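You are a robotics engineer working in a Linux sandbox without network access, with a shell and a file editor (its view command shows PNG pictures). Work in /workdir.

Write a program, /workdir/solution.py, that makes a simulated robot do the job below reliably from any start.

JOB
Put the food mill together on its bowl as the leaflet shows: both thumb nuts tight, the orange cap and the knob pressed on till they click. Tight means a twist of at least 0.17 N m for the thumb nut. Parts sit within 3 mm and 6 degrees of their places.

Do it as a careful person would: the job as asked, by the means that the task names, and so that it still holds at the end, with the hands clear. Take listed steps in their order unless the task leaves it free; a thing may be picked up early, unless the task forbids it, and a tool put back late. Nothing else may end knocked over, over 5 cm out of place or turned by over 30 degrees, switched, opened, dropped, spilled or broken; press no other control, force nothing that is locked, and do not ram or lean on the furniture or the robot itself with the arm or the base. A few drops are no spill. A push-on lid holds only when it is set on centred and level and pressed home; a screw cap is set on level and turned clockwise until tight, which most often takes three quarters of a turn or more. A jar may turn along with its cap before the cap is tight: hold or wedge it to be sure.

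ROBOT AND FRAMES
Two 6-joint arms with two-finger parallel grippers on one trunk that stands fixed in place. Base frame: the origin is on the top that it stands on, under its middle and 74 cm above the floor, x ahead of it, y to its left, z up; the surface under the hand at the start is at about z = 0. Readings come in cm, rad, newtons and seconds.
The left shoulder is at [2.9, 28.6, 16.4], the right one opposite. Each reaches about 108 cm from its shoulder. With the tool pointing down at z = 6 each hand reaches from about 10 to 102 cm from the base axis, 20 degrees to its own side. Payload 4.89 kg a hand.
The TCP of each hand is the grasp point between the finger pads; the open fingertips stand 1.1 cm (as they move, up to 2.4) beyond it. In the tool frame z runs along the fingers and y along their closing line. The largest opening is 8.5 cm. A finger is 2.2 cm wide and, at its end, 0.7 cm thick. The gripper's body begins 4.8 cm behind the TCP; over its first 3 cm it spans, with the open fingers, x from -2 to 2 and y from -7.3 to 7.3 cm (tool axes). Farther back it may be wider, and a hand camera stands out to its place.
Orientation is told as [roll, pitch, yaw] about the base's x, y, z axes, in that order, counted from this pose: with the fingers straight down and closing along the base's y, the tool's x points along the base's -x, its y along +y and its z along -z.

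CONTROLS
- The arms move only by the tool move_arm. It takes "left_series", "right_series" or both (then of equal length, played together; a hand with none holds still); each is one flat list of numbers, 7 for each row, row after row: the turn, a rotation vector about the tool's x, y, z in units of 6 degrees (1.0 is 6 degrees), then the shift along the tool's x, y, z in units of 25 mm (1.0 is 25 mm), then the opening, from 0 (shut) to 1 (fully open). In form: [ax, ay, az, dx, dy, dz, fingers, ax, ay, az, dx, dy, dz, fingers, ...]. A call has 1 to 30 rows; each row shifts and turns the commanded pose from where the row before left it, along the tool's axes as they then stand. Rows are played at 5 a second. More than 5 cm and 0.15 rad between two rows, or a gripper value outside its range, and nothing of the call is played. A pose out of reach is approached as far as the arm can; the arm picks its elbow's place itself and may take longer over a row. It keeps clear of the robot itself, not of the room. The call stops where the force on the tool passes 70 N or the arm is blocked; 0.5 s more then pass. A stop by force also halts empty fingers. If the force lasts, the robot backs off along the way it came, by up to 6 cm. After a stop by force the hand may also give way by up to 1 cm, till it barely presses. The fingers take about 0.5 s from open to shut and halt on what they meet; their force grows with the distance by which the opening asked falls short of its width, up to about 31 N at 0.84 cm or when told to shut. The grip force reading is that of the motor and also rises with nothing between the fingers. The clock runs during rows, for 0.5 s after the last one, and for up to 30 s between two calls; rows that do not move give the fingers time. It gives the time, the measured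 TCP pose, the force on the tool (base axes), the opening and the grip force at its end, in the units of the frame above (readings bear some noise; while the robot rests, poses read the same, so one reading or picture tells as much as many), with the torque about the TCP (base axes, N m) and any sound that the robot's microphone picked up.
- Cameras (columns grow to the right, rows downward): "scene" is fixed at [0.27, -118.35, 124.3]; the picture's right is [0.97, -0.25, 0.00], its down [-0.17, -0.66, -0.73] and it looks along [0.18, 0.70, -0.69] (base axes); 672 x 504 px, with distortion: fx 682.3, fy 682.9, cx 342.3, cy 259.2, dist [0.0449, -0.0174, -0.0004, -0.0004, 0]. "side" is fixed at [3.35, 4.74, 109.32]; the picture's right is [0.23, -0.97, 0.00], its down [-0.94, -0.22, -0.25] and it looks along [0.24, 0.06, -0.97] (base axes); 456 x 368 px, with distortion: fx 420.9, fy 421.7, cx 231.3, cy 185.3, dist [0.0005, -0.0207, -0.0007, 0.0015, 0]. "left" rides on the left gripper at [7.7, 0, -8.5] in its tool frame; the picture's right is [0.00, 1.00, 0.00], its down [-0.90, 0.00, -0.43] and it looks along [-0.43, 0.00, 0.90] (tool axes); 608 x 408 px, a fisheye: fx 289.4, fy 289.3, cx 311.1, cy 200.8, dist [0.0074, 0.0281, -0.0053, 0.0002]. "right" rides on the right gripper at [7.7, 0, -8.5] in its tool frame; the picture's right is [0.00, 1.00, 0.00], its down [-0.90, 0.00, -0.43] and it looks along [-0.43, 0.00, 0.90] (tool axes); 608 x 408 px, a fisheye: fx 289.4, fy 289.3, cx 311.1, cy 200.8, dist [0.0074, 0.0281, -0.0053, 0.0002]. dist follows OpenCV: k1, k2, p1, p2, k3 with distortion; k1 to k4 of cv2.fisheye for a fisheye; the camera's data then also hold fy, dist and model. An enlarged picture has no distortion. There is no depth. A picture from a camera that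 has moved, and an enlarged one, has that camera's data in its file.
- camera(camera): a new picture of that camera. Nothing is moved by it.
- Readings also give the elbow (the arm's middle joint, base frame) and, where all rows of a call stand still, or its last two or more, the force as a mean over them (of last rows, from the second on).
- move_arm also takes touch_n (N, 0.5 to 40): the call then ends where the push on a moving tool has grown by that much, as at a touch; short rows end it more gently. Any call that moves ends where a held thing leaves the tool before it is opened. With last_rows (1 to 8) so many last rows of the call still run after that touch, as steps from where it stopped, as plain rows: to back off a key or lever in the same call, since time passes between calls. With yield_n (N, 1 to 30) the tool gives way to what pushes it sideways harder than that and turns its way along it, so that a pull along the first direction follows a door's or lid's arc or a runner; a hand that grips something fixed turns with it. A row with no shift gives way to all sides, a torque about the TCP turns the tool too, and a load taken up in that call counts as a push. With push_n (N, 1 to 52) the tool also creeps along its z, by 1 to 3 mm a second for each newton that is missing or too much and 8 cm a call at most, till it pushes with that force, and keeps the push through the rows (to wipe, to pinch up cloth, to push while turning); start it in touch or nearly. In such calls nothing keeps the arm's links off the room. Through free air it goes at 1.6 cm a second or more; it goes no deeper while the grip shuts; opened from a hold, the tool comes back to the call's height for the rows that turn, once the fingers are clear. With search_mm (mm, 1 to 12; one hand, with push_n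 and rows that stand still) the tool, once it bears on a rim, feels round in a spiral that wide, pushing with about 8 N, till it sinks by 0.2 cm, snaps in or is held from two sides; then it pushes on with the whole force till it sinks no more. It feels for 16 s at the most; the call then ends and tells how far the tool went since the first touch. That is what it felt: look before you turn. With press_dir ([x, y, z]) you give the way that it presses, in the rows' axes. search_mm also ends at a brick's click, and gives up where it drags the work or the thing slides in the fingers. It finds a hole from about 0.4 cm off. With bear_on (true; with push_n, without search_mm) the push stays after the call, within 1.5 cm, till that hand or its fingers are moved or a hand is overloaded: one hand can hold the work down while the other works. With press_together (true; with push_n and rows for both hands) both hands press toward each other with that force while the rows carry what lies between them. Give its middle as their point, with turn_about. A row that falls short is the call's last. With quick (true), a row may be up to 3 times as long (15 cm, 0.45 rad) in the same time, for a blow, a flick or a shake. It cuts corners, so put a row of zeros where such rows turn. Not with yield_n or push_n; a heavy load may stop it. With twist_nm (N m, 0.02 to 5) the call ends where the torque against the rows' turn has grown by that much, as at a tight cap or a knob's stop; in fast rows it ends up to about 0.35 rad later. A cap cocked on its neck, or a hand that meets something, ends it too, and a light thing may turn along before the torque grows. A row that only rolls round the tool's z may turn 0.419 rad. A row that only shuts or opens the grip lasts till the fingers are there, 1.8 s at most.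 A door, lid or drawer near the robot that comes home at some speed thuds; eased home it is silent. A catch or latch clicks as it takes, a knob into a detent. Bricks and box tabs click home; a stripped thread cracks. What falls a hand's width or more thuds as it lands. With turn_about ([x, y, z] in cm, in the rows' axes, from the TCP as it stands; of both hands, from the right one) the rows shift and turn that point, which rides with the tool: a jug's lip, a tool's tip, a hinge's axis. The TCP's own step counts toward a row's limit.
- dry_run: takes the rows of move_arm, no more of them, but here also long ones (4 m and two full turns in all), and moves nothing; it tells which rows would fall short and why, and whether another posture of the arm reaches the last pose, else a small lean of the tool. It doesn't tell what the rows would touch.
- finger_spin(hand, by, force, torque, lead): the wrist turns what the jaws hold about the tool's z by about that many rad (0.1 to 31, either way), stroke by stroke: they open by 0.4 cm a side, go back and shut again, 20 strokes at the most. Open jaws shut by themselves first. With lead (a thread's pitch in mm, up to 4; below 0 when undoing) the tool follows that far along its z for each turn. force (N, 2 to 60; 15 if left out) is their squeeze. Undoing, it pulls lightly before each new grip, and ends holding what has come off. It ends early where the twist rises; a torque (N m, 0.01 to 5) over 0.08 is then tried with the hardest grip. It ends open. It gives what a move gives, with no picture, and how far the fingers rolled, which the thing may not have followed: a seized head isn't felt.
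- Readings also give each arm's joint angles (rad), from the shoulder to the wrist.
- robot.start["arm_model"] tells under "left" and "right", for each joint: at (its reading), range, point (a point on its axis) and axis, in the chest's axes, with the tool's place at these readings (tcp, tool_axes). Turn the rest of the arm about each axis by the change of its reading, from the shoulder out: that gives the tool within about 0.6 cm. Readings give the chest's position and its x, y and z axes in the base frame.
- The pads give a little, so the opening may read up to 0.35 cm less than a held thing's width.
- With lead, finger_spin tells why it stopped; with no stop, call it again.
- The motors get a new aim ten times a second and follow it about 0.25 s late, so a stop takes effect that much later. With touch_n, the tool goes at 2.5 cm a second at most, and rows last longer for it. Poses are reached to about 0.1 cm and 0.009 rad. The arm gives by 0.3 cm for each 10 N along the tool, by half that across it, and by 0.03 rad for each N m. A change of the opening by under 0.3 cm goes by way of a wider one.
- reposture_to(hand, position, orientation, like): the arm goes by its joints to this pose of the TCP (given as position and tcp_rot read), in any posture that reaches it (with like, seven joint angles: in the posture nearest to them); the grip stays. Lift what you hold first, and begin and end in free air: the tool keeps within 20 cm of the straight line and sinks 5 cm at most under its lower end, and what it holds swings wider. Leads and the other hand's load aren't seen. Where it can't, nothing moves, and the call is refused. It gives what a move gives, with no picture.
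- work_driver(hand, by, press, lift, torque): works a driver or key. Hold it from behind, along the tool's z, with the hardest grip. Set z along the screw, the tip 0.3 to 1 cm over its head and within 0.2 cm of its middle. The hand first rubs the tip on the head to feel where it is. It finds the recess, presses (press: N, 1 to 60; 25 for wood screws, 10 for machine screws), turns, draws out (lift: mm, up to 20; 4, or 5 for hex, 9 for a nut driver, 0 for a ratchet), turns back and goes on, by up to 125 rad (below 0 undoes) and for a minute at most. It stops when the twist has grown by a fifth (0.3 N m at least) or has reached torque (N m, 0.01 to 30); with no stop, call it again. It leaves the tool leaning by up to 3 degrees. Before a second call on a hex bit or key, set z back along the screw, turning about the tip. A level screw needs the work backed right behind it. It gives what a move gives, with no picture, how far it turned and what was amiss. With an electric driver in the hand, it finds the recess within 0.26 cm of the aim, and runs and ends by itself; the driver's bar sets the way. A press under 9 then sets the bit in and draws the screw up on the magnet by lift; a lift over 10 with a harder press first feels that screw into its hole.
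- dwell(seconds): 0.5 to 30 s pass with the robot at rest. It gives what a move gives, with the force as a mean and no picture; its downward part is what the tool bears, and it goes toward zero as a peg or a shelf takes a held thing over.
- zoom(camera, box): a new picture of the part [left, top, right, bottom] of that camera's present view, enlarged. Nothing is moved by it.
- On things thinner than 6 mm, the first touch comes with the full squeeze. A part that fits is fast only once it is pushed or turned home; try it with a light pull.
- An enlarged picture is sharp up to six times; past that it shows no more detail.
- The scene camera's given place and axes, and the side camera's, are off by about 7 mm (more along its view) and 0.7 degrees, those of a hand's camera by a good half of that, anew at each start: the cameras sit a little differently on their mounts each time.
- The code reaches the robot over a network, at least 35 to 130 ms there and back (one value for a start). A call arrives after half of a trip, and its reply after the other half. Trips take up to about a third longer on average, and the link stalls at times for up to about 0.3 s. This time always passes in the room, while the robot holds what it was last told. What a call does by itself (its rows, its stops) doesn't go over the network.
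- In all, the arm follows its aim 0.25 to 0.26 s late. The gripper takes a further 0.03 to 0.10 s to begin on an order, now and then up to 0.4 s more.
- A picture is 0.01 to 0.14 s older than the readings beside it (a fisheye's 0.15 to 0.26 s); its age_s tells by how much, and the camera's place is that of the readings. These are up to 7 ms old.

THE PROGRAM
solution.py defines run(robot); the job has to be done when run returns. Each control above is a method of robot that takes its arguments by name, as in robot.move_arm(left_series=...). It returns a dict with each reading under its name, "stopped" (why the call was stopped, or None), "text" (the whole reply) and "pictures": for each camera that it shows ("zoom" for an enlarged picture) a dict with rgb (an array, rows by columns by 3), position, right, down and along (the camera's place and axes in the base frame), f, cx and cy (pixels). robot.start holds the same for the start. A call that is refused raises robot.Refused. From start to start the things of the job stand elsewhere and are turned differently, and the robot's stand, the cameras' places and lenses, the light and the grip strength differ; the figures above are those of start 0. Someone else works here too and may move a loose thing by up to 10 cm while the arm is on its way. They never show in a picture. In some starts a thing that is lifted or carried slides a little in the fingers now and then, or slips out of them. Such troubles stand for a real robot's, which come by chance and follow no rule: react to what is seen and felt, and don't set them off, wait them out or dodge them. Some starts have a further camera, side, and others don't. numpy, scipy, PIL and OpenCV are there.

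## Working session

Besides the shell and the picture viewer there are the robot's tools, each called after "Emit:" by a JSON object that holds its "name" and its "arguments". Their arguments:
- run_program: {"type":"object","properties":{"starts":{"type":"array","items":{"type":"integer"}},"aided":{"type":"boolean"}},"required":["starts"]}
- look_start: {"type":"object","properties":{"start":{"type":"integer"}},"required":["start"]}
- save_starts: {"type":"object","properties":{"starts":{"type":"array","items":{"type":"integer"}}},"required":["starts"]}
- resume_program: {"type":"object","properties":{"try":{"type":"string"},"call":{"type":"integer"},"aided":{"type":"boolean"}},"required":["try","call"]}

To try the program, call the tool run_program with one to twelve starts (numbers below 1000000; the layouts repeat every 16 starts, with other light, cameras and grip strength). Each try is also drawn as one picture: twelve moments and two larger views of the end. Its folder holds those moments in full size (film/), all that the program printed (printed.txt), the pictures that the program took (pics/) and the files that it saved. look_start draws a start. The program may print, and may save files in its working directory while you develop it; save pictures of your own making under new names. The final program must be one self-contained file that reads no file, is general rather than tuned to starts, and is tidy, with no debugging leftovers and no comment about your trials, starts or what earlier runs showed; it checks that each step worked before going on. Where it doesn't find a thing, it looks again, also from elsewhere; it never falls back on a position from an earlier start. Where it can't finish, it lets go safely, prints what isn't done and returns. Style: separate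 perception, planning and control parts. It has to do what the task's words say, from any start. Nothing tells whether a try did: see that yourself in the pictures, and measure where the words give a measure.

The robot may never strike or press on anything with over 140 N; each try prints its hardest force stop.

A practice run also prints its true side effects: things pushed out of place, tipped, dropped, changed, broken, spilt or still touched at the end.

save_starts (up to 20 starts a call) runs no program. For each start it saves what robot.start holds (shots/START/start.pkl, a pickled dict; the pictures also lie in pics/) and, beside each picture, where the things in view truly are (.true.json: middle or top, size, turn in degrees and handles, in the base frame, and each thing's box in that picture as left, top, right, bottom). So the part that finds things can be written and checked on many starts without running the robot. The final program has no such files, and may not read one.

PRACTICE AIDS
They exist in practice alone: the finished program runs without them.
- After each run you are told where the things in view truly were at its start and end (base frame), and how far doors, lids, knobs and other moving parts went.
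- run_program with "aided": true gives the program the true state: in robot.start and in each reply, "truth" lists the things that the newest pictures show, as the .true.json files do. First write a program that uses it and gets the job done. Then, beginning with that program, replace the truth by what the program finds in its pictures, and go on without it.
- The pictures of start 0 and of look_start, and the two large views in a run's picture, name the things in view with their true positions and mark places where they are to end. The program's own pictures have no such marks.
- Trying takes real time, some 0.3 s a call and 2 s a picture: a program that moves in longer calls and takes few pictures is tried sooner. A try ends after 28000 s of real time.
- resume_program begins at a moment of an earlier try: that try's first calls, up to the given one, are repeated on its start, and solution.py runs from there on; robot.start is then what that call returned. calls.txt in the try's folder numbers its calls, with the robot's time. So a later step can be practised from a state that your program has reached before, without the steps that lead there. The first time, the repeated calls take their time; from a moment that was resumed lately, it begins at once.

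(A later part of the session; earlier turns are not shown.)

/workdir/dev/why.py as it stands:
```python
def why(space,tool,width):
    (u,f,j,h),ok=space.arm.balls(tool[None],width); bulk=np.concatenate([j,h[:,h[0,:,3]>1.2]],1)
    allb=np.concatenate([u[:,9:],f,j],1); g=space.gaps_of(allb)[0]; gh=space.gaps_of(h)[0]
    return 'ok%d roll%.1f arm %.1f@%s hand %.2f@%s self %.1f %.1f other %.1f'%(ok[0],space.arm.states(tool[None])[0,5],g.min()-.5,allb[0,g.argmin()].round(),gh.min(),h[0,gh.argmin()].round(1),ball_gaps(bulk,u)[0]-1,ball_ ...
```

```bash
cd /workdir; ls; wc -l src/*.py; ls dev | head -80; ls runs 2>/dev/null | tail
```

```text
dev
pics
runs
shots
solution.py
src
src_bak_029
start0
v
   198 src/s1_geom.py
   147 src/s1b_parts.py
   491 src/s2_see.py
   495 src/s3_plan.py
   160 src/s4_ctrl.py
   720 src/s5_job.py
  2211 total
an1.py
ba1.py
base.py
build.py
c1.py
c2.py
c3.py
calls.py
ctx.py
d1.py
d2.py
d3.py
d4.py
d5.py
d6.py
drop.py
dry.py
e1.py
e2.py
e3.py
e4.py
e5.py
ed.py
f1.py
f2.py
f3.py
f4.py
fitdims.py
held.py
lib.py
loc.py
mk.py
mk0.py
mont.py
mounts.pkl
moves.py
par.sh
pics.py
plan1.py
plan2.py
pr.sh
q.py
q2.py
rect.py
right0.npy
room.py
shots.py
sim.py
stats.pkl
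stats.py
sum.sh
t.sh
t1.py
tr.sh
trace.py
traces.py
why.py
wrap.py
x1.py
x_dry.py
y1.py
y2.py
y3.py
y4.py
y5.py
y6.py
y7.py
y8.py
y9.py
z1.py
032_start60
032_start61
032_start62
032_start63
033_start33
033_start34
033_start37
033_start39
033_start42
033_start44
```

```bash
cd /workdir; cat dev/build.py; cat dev/par.sh; sed -n 1,60p dev/sim.py
```

```text
import glob,sys
src=''.join(open(f).read() for f in sorted(glob.glob('/workdir/src/s*.py')))
if 'final' not in sys.argv:
    src+=open('/workdir/dev/wrap.py').read()+'\nTRACES='+repr(open('/workdir/dev/traces.py').read())+'\n'+open('/workdir/dev/trace.py').read()
    for f in sys.argv[1:]: src+='\n'+open(f).read()
open('/workdir/solution.py','w').write(src)
compile(src,'solution.py','exec')
cd /workdir; s=$1; shift; (python3 $s $@ 32 33 34 35 36 37 38 39 > /tmp/a.txt 2>&1 &  python3 $s $@ 40 41 42 43 44 45 46 47 > /tmp/b.txt 2>&1; wait); cat /tmp/a.txt /tmp/b.txt
"""Kinematic stand-in for the robot with perfect perception, to test the planner and the logic."""
exec(open('/workdir/dev/plan1.py').read().split('if __name__')[0]); exec(open('/workdir/dev/why.py').read())
import traceback,os
NL=int(os.environ.get('NL',14))
class W: pass
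def near(part,frame):
    m=apply(frame,part.mesh.middle); c=[t for t in W.true if t.part.name==part.name]
    t=min(c,key=lambda t:np.linalg.norm(t.middle-m)); return t,np.linalg.norm(t.middle-m)
def like(t,guess):
    """true pose, with the symmetry nearest to the guess"""
    p=t.part.period or 0.02; ks=[t.pose@turn(z=k) for k in np.arange(0,6.28,p)]
    return min(ks,key=lambda f:np.abs(f-guess).sum())
def noisy(f,part,s=0.04): return shift(*W.rng.normal(size=3)*s)@f
def fit_pose(part,guess,views,spread,reach=.4,others=(),basis=None):
    t,d=near(part,guess)
    return (noisy(like(t,guess),part),np.full(len(views),.8)) if d<1.3 else (guess,np.full(len(views),.1))
def fit_mount(bowl,views): return CAMERA_MOUNT,W.true[0].pose.copy(),.8
class Search:
    def __init__(s,views,room,known=(),floor=0,thorough=0): s.known=list(known); s.floor=floor
    def candidates(s,part,n): return [(.8,noisy(t.pose,part)) for t in W.true if t.part is part and np.linalg.norm(t.middle-n)<3]
    def agreement(s,*a): return .9
    def find(s,things,near_=None):
        used=[near(k.part,k.pose)[0] for k in s.known]
        for th in things:
            c=[t for t in W.true if t.part is th.part and t not in used and t.raised==(s.floor>0)]
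            th.pose=noisy(c[0].pose,th.part,.12) if c else None; used+=c[:1]
Room.measure=lambda s,v:s.__dict__.update(back=W.room.back,left=W.room.left,leaflet=W.room.leaflet)
Optics.balance=lambda s,v:None
class V: pass
def look(h,point,radius,pause=.5,at_load=False):
    v=V(); v.tool=h.pose; v.eye=(h.pose@CAMERA_MOUNT)[:3,3]; v.optics=h.optics; W.pics+=1; W.calls+=1+bool(pause); return v
Hand.look=look
def log(*a): W.out.append(' '.join(map(str,a)))
def print(*a,**k):
    if k: return __builtins__.print(*a,**k)
    log('P:',*a)
def tspace(h,skip=()):
    return Space(h.arm,W.room,[t for t in W.true if t not in skip and t not in W.held.values()],np.concatenate(h.other.balls))
def drop_spot(t,centre,reach,rest):
    others=np.concatenate([apply(o.pose,o.part.mesh.cloud) for o in W.true if o is not t]); 
    solid=np.concatenate([(lambda c:c[c[:,2]>.55] if o.part in TRAYS else c[c[:,2]<5 if t.part.mesh.high[2]<4 else c[:,2]<99])(apply(o.pose,o.part.mesh.cloud)) for o in W.true if o is not t])
    tree=cKDTree(solid[:,:2])
    for k in range(3000):
        p=centre[:2]+W.rng.uniform(-1,1,2)*(reach+k/200); f=upright([*p,0],W.rng.uniform(0,6.28))@rest; c=apply(f,t.part.mesh.cloud[::5])
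        if tree.query(c[:,:2])[0].min()>1.0 and c[:,0].max()<W.room.back-22 and c[:,0].min()>10 and c[:,1].min()>-45 and c[:,1].max()<W.room.left-5:
            for o in W.true[-2:]:
                if (np.abs(apply(inverse(o.pose),f[:3,3])[:2])<o.part.mesh.high[:2]).all(): f=shift(z=.4)@f
            return f
    return t.pose
def floor_of(h,t):
    """height of the held thing's origin at which it touches"""
    job=W.job; b=job.bench; th=h.held or W.nut
    host=near(th.host.part,th.host.pose)[0] if th.host.pose is not None else None
    if host is not None:
        seat=host.pose@th.seat
        if np.linalg.norm(seat[:2,3]-t.pose[:2,3])<.6: return seat[2,3]+(.55 if t.part is NUT else 0)
    return t.pose[2,3]-apply(t.pose,t.part.mesh.cloud)[:,2].min()
def play(h,tools,**o):
    W.calls+=-(-len(tools)//30); W.rows+=len(tools); b=W.job.bench
    for a,c in zip([h.pose,*tools],tools):
```

```bash
cd /workdir; python3 dev/build.py; export OMP_NUM_THREADS=1; (timeout 570 python3 dev/sim.py 5 0.1 0.3 32 35 38 44 > /tmp/a.txt 2>&1 & timeout 570 python3 dev/sim.py 6 0.1 0.3 41 43 45 47 > /tmp/b.txt 2>&1; wait); cat /tmp/a.txt /tmp/b.txt | cut -c1-220
```

```text
== 32/5 calls 1399 pics 412 rows 5515 cpu 214 left 180
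  bowl [31.  8.  3.]
  slow route 15
  moved paddle
  P: paddle: the fingers did not close on the paddle
  moved paddle
  P: paddle: it cannot be made out in the fingers
  moved paddle
  P: paddle: the fingers did not close on the paddle
  moved paddle
  HIT -0.4 ['reach', 'reach', 'line'] left ok1 roll-0.1 arm 2.5@[-5. 33. 31.  5.] hand -0.38@[20.6  3.6 10.   1.4] self 16.8 11.0 other 16.0
  P: paddle: the fingers did not close on the paddle
  moved paddle
  P: paddle: the fingers did not close on the paddle
  moved paddle
  P: The mill is assembled.
== 35/5 calls 923 pics 282 rows 3203 cpu 105 left 170
  moved hopper
  P: hopper: the fingers did not close on the hopper
  moved sieve disc
  P: sieve disc: the fingers did not close on the sieve disc
  moved paddle
  P: paddle: the fingers did not close on the paddle
  moved paddle
  P: paddle: it cannot be made out in the fingers
  moved sleeve
  P: sleeve: the fingers did not close on the sleeve
  moved sleeve
  P: sleeve: the fingers did not close on the sleeve
  moved orange cap
  P: orange cap: the fingers did not close on the orange cap
  P: The mill is assembled.
== 38/5 calls 1156 pics 354 rows 4208 cpu 101 left 160
  slip thumb nut 2
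  P: thumb nut: the thumb nut slipped out of the fingers
  slip thumb nut 0
  P: thumb nut: the thumb nut slipped out of the fingers
  moved thumb nut
  P: thumb nut: the fingers did not close on the thumb nut
  slip thumb nut 0
  P: thumb nut: the thumb nut slipped out of the fingers
  moved thumb nut
  P: thumb nut: the fingers did not close on the thumb nut
  moved thumb nut
  P: thumb nut: the fingers did not close on the thumb nut
  moved thumb nut
  P: thumb nut: the fingers did not close on the thumb nut
  P: Not done: knob.
== 41/6 calls 980 pics 292 rows 3745 cpu 133 left 250
  bowl [26.  6.  4.]
  moved paddle
  P: paddle: the fingers did not close on the paddle
  moved paddle
  P: paddle: the fingers did not close on the paddle
  moved paddle
  P: paddle: the fingers did not close on the paddle
  moved paddle
  HIT -0.3 ['reach', 'reach', 'line'] right ok1 roll2.1 arm 2.5@[  1. -26.  27.   5.] hand -0.27@[ 20.4 -37.7   5.1   0.6] self 2.3 7.5 other 20.7
  P: paddle: the fingers did not close on the paddle
  moved paddle
  HIT -0.3 ['reach', 'reach', 'line'] right ok1 roll2.6 arm 2.5@[  2. -28.  29.   5.] hand -0.27@[ 19.7 -39.4   5.5   0.4] self 3.9 7.0 other 27.5
  P: paddle: the fingers did not close on the paddle
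  moved sleeve
  P: The mill is assembled.
== 43/6 calls 662 pics 196 rows 2576 cpu 103 left 135
  bowl [19.  5.  4.]
  moved hopper
  HIT -0.3 ['reach', 'reach', 'line'] left ok1 roll0.5 arm 2.5@[11. 28. 29.  5.] hand -0.29@[34.  40.6  7.1  0.6] self 4.4 10.3 other 24.8
  HIT -0.3 ['reach', 'reach', 'line'] left ok1 roll0.5 arm 2.5@[11. 28. 29.  5.] hand -0.32@[34.  40.6  7.   0.6] self 4.3 10.3 other 25.8
  P: hopper: the fingers did not close on the hopper
  slow route 12
  slip sleeve 1
  P: sleeve: the sleeve slipped out of the fingers
  P: sleeve: the sleeve does not sit in its place
  slow route 9
  
== 45/6 calls 737 pics 210 rows 2796 cpu 87 right -10
  moved paddle
  P: paddle: the fingers did not close on the paddle
  slow route 4
  moved crank
  P: crank: the fingers did not close on the crank
  moved orange cap
  P: orange cap: the fingers did not close on the orange cap
  moved knob
  P: knob: the fingers did not close on the knob
  slow route 4
  
== 47/6 calls 1228 pics 352 rows 4895 cpu 154 left 170
  moved sleeve
  HIT -0.4 ['reach', 'reach', 'line'] right ok1 roll0.0 arm 2.5@[  6. -28.  30.   5.] hand -0.39@[ 36.3 -32.2   3.5   0.6] self 7.6 10.8 other 31.2
  HIT -0.4 ['reach', 'reach', 'line'] right ok1 roll0.0 arm 2.5@[  7. -28.  30.   5.] hand -0.39@[ 36.3 -32.2   3.4   0.6] self 7.1 10.8 other 32.1
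  P: sleeve: the fingers did not close on the sleeve
  HIT -0.3 ['free_hands', 'back_off', 'line'] right ok1 roll0.0 arm 2.5@[  6. -28.  30.   5.] hand -0.26@[ 36.5 -33.5   3.4   0.4] self 7.9 10.8 other 30.7
  moved sleeve
  P: sleeve: the fingers did not close on the sleeve
  moved bridge bar
  P: bridge bar: the fingers did not close on the bridge bar
  moved thumb nut
  P: thumb nut: the fingers did not close on the thumb nut
  slow route 5
  moved thumb nut
  P: thumb nut: the fingers did not close on the thumb nut
  P: The mill is assembled.
```

```bash
cd /workdir; cat src/s1_geom.py src/s1b_parts.py
```

```text
"""Assembles the food mill on its bowl, as the leaflet shows.

Lengths are in cm, angles in rad, and a pose is a 4 x 4 matrix in the base frame.
The file has five parts: geometry, perception, planning, control and the job.
"""
import copy
import itertools
import re
from contextlib import suppress
from dataclasses import dataclass, replace
from functools import cached_property, partial

import cv2
import numpy as np
from scipy.sparse.csgraph import dijkstra
from scipy.spatial import cKDTree
from scipy.spatial.transform import Rotation


class Trouble(Exception):
    """A step did not work out."""


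# =============================================================================
# Geometry: poses, meshes and the parts of the mill
# =============================================================================

UP = np.array([0.0, 0.0, 1.0])
RANDOM = np.random.default_rng(0)


def pose(position=(0, 0, 0), rotation=None):
    matrix = np.eye(4)
    matrix[:3, 3] = position
    if rotation is not None:
        matrix[:3, :3] = rotation
    return matrix


def shift(x=0.0, y=0.0, z=0.0):
    return pose((x, y, z))


def turn(x=0.0, y=0.0, z=0.0):
    """The pose that turns by the rotation vector (x, y, z)."""
    return pose(rotation=Rotation.from_rotvec([x, y, z]).as_matrix())


def inverse(frame):
    back = frame[:3, :3].T
    return pose(-back @ frame[:3, 3], back)


def apply(frame, points):
    return (frame[:3, :3] @ np.reshape(points, (-1, 3)).T + frame[:3, 3:]).T.reshape(np.shape(points))


def turn_vector(frame):
    return Rotation.from_matrix(frame[:3, :3]).as_rotvec()


def unit(vectors):
    return vectors / np.maximum(np.linalg.norm(vectors, axis=-1, keepdims=True), 1e-12)


def wrap(angle, period=2 * np.pi):
    return (angle + period / 2) % period - period / 2


def yaw_of(frame):
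    return np.arctan2(frame[1, 0], frame[0, 0])


def lean_of(frame):
    return np.arccos(np.clip(frame[2, 2], -1, 1))


def upright(position, yaw=0.0):
    return shift(*position) @ turn(z=yaw)


def swung(frame, pivot, angle):
    """The pose after a turn about the upright axis through the pivot."""
    return upright(pivot, angle) @ shift(*-pivot) @ frame


def steps_between(start, goal, stride, swing):
    """Poses on the straight way to the goal, at most so far apart and turned by so much."""
    step = inverse(start) @ goal
    move, spin = step[:3, 3], turn_vector(step)
    count = int(max(np.linalg.norm(move) / stride, np.linalg.norm(spin) / swing)) + 1
    return [start @ shift(*share * move) @ turn(*share * spin) for share in np.arange(1, count + 1) / count]


def lathe(profile, sides=48, x=0.0, phase=0.0):
    """Vertex grid of an (r, z) profile, listed anticlockwise, spun about an upright axis."""
    angle = phase + 2 * np.pi * np.arange(sides) / sides
    r, z = np.array(profile, float).T[:, :, None]
    return np.stack([x + r * np.cos(angle), r * np.sin(angle), z + 0 * angle], -1)


def rod(radius, foot, top, tip=0.0, **placing):
    """Vertex grid of a cylinder whose upper end may taper."""
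    end = [(radius, top - 1.5 * tip), (radius - tip, top)] if tip else [(radius, top)]
    return lathe([(0, foot), (radius, foot), *end, (0, top)], **placing)


def ring(radius, z, **placing):
    return lathe([(radius, z)], **placing)[0]


def tube(inner, outer, foot, top, **placing):
    return lathe([(inner, foot), (outer, foot), (outer, top), (inner, top), (inner, foot)], **placing)


def fluted(grid, flutes, depth):
    angle = np.arctan2(grid[..., 1:2], grid[..., :1])
    return grid * (1 - depth * np.sin(flutes * angle / 2) ** 2 * [1, 1, 0])


def block(xs, ys, zs):
    """Vertex grid of a box, given its three ranges."""
    grid = rod(np.sqrt(0.5), *zs, sides=4, phase=np.pi / 4)
    return grid * [np.ptp(xs), np.ptp(ys), 1] + [np.mean(xs), np.mean(ys), 0]


def screw_blade(radii, span, heights, thickness, steps=24):
    """Vertex grid of a blade that winds round the z axis."""
    sections = []
    for angle, z in zip(np.linspace(*span, steps + 1), np.linspace(*heights, steps + 1)):
        corners = [(radii[0], z - thickness), (radii[0], z), (radii[1], z), (radii[1], z - thickness)]
        sections.append([(r * np.cos(angle), r * np.sin(angle), h) for r, h in corners])
    grid = np.array(sections)
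    first, last = (np.broadcast_to(grid[i].mean(0), (1, 4, 3)) for i in (0, -1))
    return np.concatenate([first, grid, last])


class Mesh:
    """Solids given as vertex grids, with the edges that can show in a picture.

    Marks are the rims of holes in a flat top face, given as closed lines.
    """

    def __init__(self, *grids, marks=()):
        triangles, edges, normals, sharp = [], [], [], []
        for grid in grids:
            beside = np.roll(grid, -1, 1)
            a, b, c, d = grid[:-1], beside[:-1], beside[1:], grid[1:]
            face = unit(np.cross(c - a, d - b))
            triangles += [np.stack(t, -2).reshape(-1, 3, 3) for t in ((a, b, c), (a, c, d))]
            rings = len(face) if np.allclose(grid[0], grid[-1]) else len(face) - 1
            for start, end, axis, count in ((b, c, 1, len(face)), (c, d, 0, rings)):
                other = np.roll(face, -1, axis)
                convex = (np.cross(face, other) * (end - start)).sum(-1) > 0
                edges.append(np.stack([start, end], -2)[:count])
                normals.append(np.stack([face, other], -2)[:count])
                sharp.append((convex & ((face * other).sum(-1) < 0.55))[:count].ravel())
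        for line in marks:
            edges.append(np.stack([line, np.roll(line, -1, 0)], 1))
            normals.append(np.broadcast_to(UP, edges[-1].shape))
            sharp.append(np.ones(len(line), bool))
        self.triangles = np.concatenate(triangles)
        self.edges = np.concatenate([e.reshape(-1, 2, 3) for e in edges])
        self.normals = np.concatenate([n.reshape(-1, 2, 3) for n in normals])
        self.sharp = np.concatenate(sharp)
        self.low, self.high = self.edges.min((0, 1)), self.edges.max((0, 1))
        self.middle = (self.low + self.high) / 2
        self.radius = np.linalg.norm(self.edges - self.middle, axis=-1).max()

    @cached_property
    def cloud(self):
        """Points all over the surface, about 3 mm apart."""
        a, b, c = self.triangles.transpose(1, 0, 2)
        counts = np.ceil(20 * np.linalg.norm(np.cross(b - a, c - a), axis=1)).astype(int)
        corners = np.repeat(self.triangles, counts, axis=0)
        shares = np.random.default_rng(0).dirichlet([0.6] * 3, len(corners))
        points = np.einsum("nk,nkj->nj", shares, corners)
        return points[np.unique(np.round(points / 0.3), axis=0, return_index=True)[1]]

    @cached_property
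    def landmarks(self):
        """Eighty surface points, as far from each other as they can be."""
        chosen, apart = [], np.full(len(self.cloud), np.inf)
        for _ in range(80):
            chosen.append(self.cloud[np.argmax(apart)])
            apart = np.minimum(apart, np.linalg.norm(self.cloud - chosen[-1], axis=1))
        return np.array(chosen)

    def contour(self, eye, spacing):
        """Edge numbers and places along them of evenly spread outline and crease points."""
        facing = np.einsum("ekj,ej->ek", self.normals, eye - self.edges.mean(1)) > 0
        shown = np.flatnonzero((facing[:, 0] != facing[:, 1]) | (facing.all(1) & self.sharp))
        along = self.edges[shown, 1] - self.edges[shown, 0]
        length = np.linalg.norm(np.cross(along, unit(eye - self.edges[shown, 0])), axis=1)
        ends = np.cumsum(length)
        stations = np.arange(spacing / 2, ends[-1], spacing)
        index = np.searchsorted(ends, stations)
        return shown[index], 1 - (ends[index] - stations) / length[index]


@dataclass(eq=False)
class Part:
    """A kind of thing on the bench. Its origin is at the foot of its axis."""

    name: str
    mesh: Mesh
    tints: tuple
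    period: float = 0.0  # the turn about its axis that leaves it unchanged; 0 if it is round
    width: float = 0.0  # between the fingers
    grip_height: float = 0.0
    grip_depths: tuple = ()  # how far the fingertips may reach past that height, best first
    travel: float = 0.0  # from first meeting the mill to its seat
    other_rests: tuple = ()  # how it can lie after a fall
    underside: tuple = ()  # if it looks much the same upside down: the radius of a ring there, and its body's middle
    wobble: float = 0.01  # how far it may lean when it stands
    level: float = 0.2  # about how high above the bench it may stand

    def spread(self, frame):
        """How uncertain this pose of it is before a fit: along x, y, z and about them."""
        if abs(frame[2, 2]) < 0.9:
            return np.array([0.5, 0.5, 0.3, 0.05, 0.05, 0.2])
        return np.array([0.5, 0.5, 0.3, self.wobble, self.wobble, 0.1 if self.period else 1e-4])


@dataclass(eq=False)
class Thing:
    """One thing on the bench, where it is believed to be and where it belongs."""

    part: Part
    host: object = None
    seat: np.ndarray = None  # its place in the host's frame
    guide: object = None  # what it has to be lined up with on the way there
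    post: tuple = None  # where on the guide
    pose: np.ndarray = None
    score: float = 0.0  # how well that pose fitted the pictures, from 0 to 1
    fast: bool = False  # whether its thread has taken or it has clicked
    seated: bool = False  # whether it is done and checked

    @property
    def middle(self):
        return apply(self.pose, self.part.mesh.middle)

    @property
    def triangles(self):
        return apply(self.pose, self.part.mesh.triangles)

    @property
    def fallen(self):
        return lean_of(self.pose) > 1

    @property
    def form(self):
        """The part as the fingers have to take it."""
        return CRANK_BY_ITS_ENDS if self.part is CRANK and self.fallen else self.part

    @property
    def raised(self):
        """Whether it is well above the bench."""
        return apply(self.pose, self.part.mesh.landmarks)[:, 2].min() > 3.5

    def sits(self, above=0.3):
        """Whether it is in its place on the host, or at most that far above it."""
        miss = inverse(self.host.pose @ self.seat) @ self.pose
        slack = 1.8 if self.fast else 1.0  # what is fast cannot be far off, so a miss is more likely misread
        return (np.hypot(*miss[:2, 3]) < 0.3 * slack and -0.35 * slack < miss[2, 3] < above
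                and lean_of(miss) < (0.07 + 0.15 / self.part.mesh.radius) * slack)


def lying(height, angle=np.pi / 2):
    return shift(z=height) @ turn(y=angle)


def tray_mesh(length, width, *fittings):
    x, y = length / 2, width / 2
    corners = np.array([[1, 1, 0], [-1, 1, 0], [-1, -1, 0], [1, -1, 0]])
    profile = [(-x, 0), (0, 0), (0, 1.2), (-0.5, 1.2), (-0.6, TRAY_FLOOR), (-y, TRAY_FLOOR)]
    return Mesh(np.array([corners * [max(x + r, 0), max(y + r, 0), 0] + z * UP for r, z in profile]), *fittings)


STUD, CRANK_ARM, TRAY_FLOOR = 7.7, 4.6, 0.4
HANDLE = np.array([0, -11.3, 5.25])
HEX = {"sides": 6, "phase": np.pi / 6}

BOWL = Part("bowl", Mesh(lathe(
    [(0, 0), (4.9, 0), (6.03, 3.4), (6.06, 7), (5.7, 6.95), (5.7, 3.4), (5.1, 0.44), (0, 0.44)])), ("cream",))
HOPPER = Part("hopper", Mesh(
    lathe([(4.4, 0), (5.12, 0), (5.42, 1.82), (6.33, 1.82), (6.33, 2.2), (5.45, 2.2), (6.58, 7),
           (6.34, 7), (5, 0.4), (4.4, 0.4), (4.4, 0)]),
    block((6.42, 8.98), (-1.2, 1.2), (6.38, 6.98)), block((-8.98, -6.42), (-1.2, 1.2), (6.38, 6.98)),
    rod(0.3, 6.9, 8.32, 0.1, sides=16, x=STUD), rod(0.3, 6.9, 8.32, 0.1, sides=16, x=-STUD),
    block((-1.07, 1.07), (-13.5, -6.2), (4.6, 5.9))),
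    ("grey", "green"), 2 * np.pi, width=0.3, grip_height=7.0, grip_depths=(2.8,), travel=1.9)
SIEVE = Part("sieve disc", Mesh(rod(4.9, 0, 0.3), rod(0.6, 0.1, 2.5, 0.12, sides=24)),
             ("grey",), width=1.2, grip_height=1.7, grip_depths=(1.0, 0.5), travel=7.0, wobble=0.03)
PADDLE = Part("paddle", Mesh(
    screw_blade((0.9, 4.6), np.radians([60, 300]), (0.33, 2.17), 0.2), rod(1.1, 0, 2.65, sides=24),
    rod(0.495, 1, 6.92, sides=16), rod(0.46, 6.8, 8.34, **HEX), rod(0.32, 8.2, 9.35, 0.1, sides=16)),
    ("green",), 2 * np.pi, width=1.0, grip_height=5.4, grip_depths=(1.5, 0.8), travel=6.5, wobble=0.05,
    other_rests=tuple(lying(4.75, 2.08) @ turn(z=a) for a in np.radians([-90, 90, 135, 180, 225])))
SLEEVE = Part("sleeve", Mesh(tube(0.54, 0.88, 0, 3.5, sides=32)),
              ("black",), width=1.76, grip_height=2.3, grip_depths=(1.0, 0.5, 0.0), travel=6.7,
              other_rests=(lying(0.88),))
BRIDGE = Part("bridge bar", Mesh(
    block((-9.1, 9.1), (-1.2, 1.2), (0, 0.6)),
    marks=[ring(0.53, 0.6), ring(0.38, 0.6, x=STUD), ring(0.38, 0.6, x=-STUD)]),
    ("grey",), np.pi, width=2.4, grip_height=0.3, grip_depths=(0.7, 0.1), travel=3.1, wobble=0.03, level=1.0)
NUT = Part("thumb nut", Mesh(fluted(tube(0.36, 1.24, 0.4, 1.6), 12, 0.08), tube(0.36, 0.8, 0, 0.42, sides=24)),
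           ("green",), np.pi / 6, width=2.4, grip_height=1.1, grip_depths=(0.75, 0.45, 0.1), travel=0.8,
           other_rests=(lying(1.2), lying(1.6, np.pi)), underside=(0.8, 1.0))
CRANK = Part("crank", Mesh(
    rod(1.1, 0, 1.43, sides=32), block((0.7, 5.7), (-0.78, 0.78), (0.72, 1.33)),
    rod(0.39, 1.2, 2.85, 0.1, sides=16, x=CRANK_ARM), marks=[ring(0.5, 1.43, **HEX)]),
    ("grey",), 2 * np.pi, width=2.2, grip_height=0.9, grip_depths=(0.65, 0.3), travel=2.5, wobble=0.12, level=0.5,
    other_rests=(*(lying(1.1, 0.056) @ turn(x=way * np.pi / 2) for way in (1, -1)), lying(1.66, -0.253) @ turn(x=np.pi)))
CRANK_BY_ITS_ENDS = replace(CRANK, width=6.8, grip_height=0.8, grip_depths=(0.0,))
CAP = Part("orange cap", Mesh(lathe([(0, 0), (0.9, 0), (0.9, 1.35), (0.83, 1.53), (0.65, 1.6), (0, 1.6)], 32)),
           ("orange",), width=1.8, grip_height=1.1, grip_depths=(0.8, 0.45, 0.0), travel=1.0,
           other_rests=(lying(0.9),), underside=(0.45, 0.8))
KNOB = Part("knob", Mesh(lathe([(0, 0), (1.22, 0), (1.24, 2.8), (1.1, 3.05), (0.7, 3.22), (0, 3.3)], 32)),
            ("green",), width=2.45, grip_height=1.9, grip_depths=(1.3, 0.5, 0.1), travel=1.5,
            other_rests=(lying(1.23),))
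LARGE_TRAY = Part("large tray", tray_mesh(30, 22), ("blue",), np.pi, level=0.0)
SMALL_TRAY = Part("small tray", tray_mesh(
    25, 22, block((7.25, 7.8), (0.4, 2.7), (0.4, 1.0)),
    *(block((x - 0.4, x + 0.4), (-4.8, -1.2), (0.4, 1.3)) for x in (-4.5, 4.5)),
    *(rod(radius, 0.4, top, 0.1, sides=12) + [x, y, 0]
      for x, y, radius, top in ((-5.5, 4.5, 0.5, 2.3), (2.5, 7, 0.45, 2.0), (3, 1.5, 0.3, 1.4)))),
    ("blue",), 2 * np.pi, level=0.0)
TRAYS = (LARGE_TRAY, SMALL_TRAY)
FASTENERS = (NUT, CAP, KNOB)


def mill_things():
    """The bowl and the parts that go on it, in the leaflet's order."""
    bowl = Thing(BOWL)
    hopper = Thing(HOPPER, bowl, shift(z=5.2), bowl, (0, 0, 7))
    sieve = Thing(SIEVE, hopper, shift(z=0.4), hopper, (0, 0, 0.4))
    paddle = Thing(PADDLE, sieve, shift(z=0.3), sieve, (0, 0, 2))
    sleeve = Thing(SLEEVE, paddle, shift(z=2.65), paddle, (0, 0, 8))
    bridge = Thing(BRIDGE, hopper, shift(z=7.0), paddle, (0, 0, 8))
    nuts = [Thing(NUT, hopper, shift(x, 0, 7.6), hopper, (x, 0, 8)) for x in (STUD, -STUD)]
    crank = Thing(CRANK, paddle, shift(z=6.92), paddle, (0, 0, 8))
    cap = Thing(CAP, crank, shift(z=1.43), paddle, (0, 0, 9))
    knob = Thing(KNOB, crank, shift(CRANK_ARM, 0, 1.33), crank, (CRANK_ARM, 0, 2.4))
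    return [bowl, hopper, sieve, paddle, sleeve, bridge, *nuts, crank, cap, knob]
```

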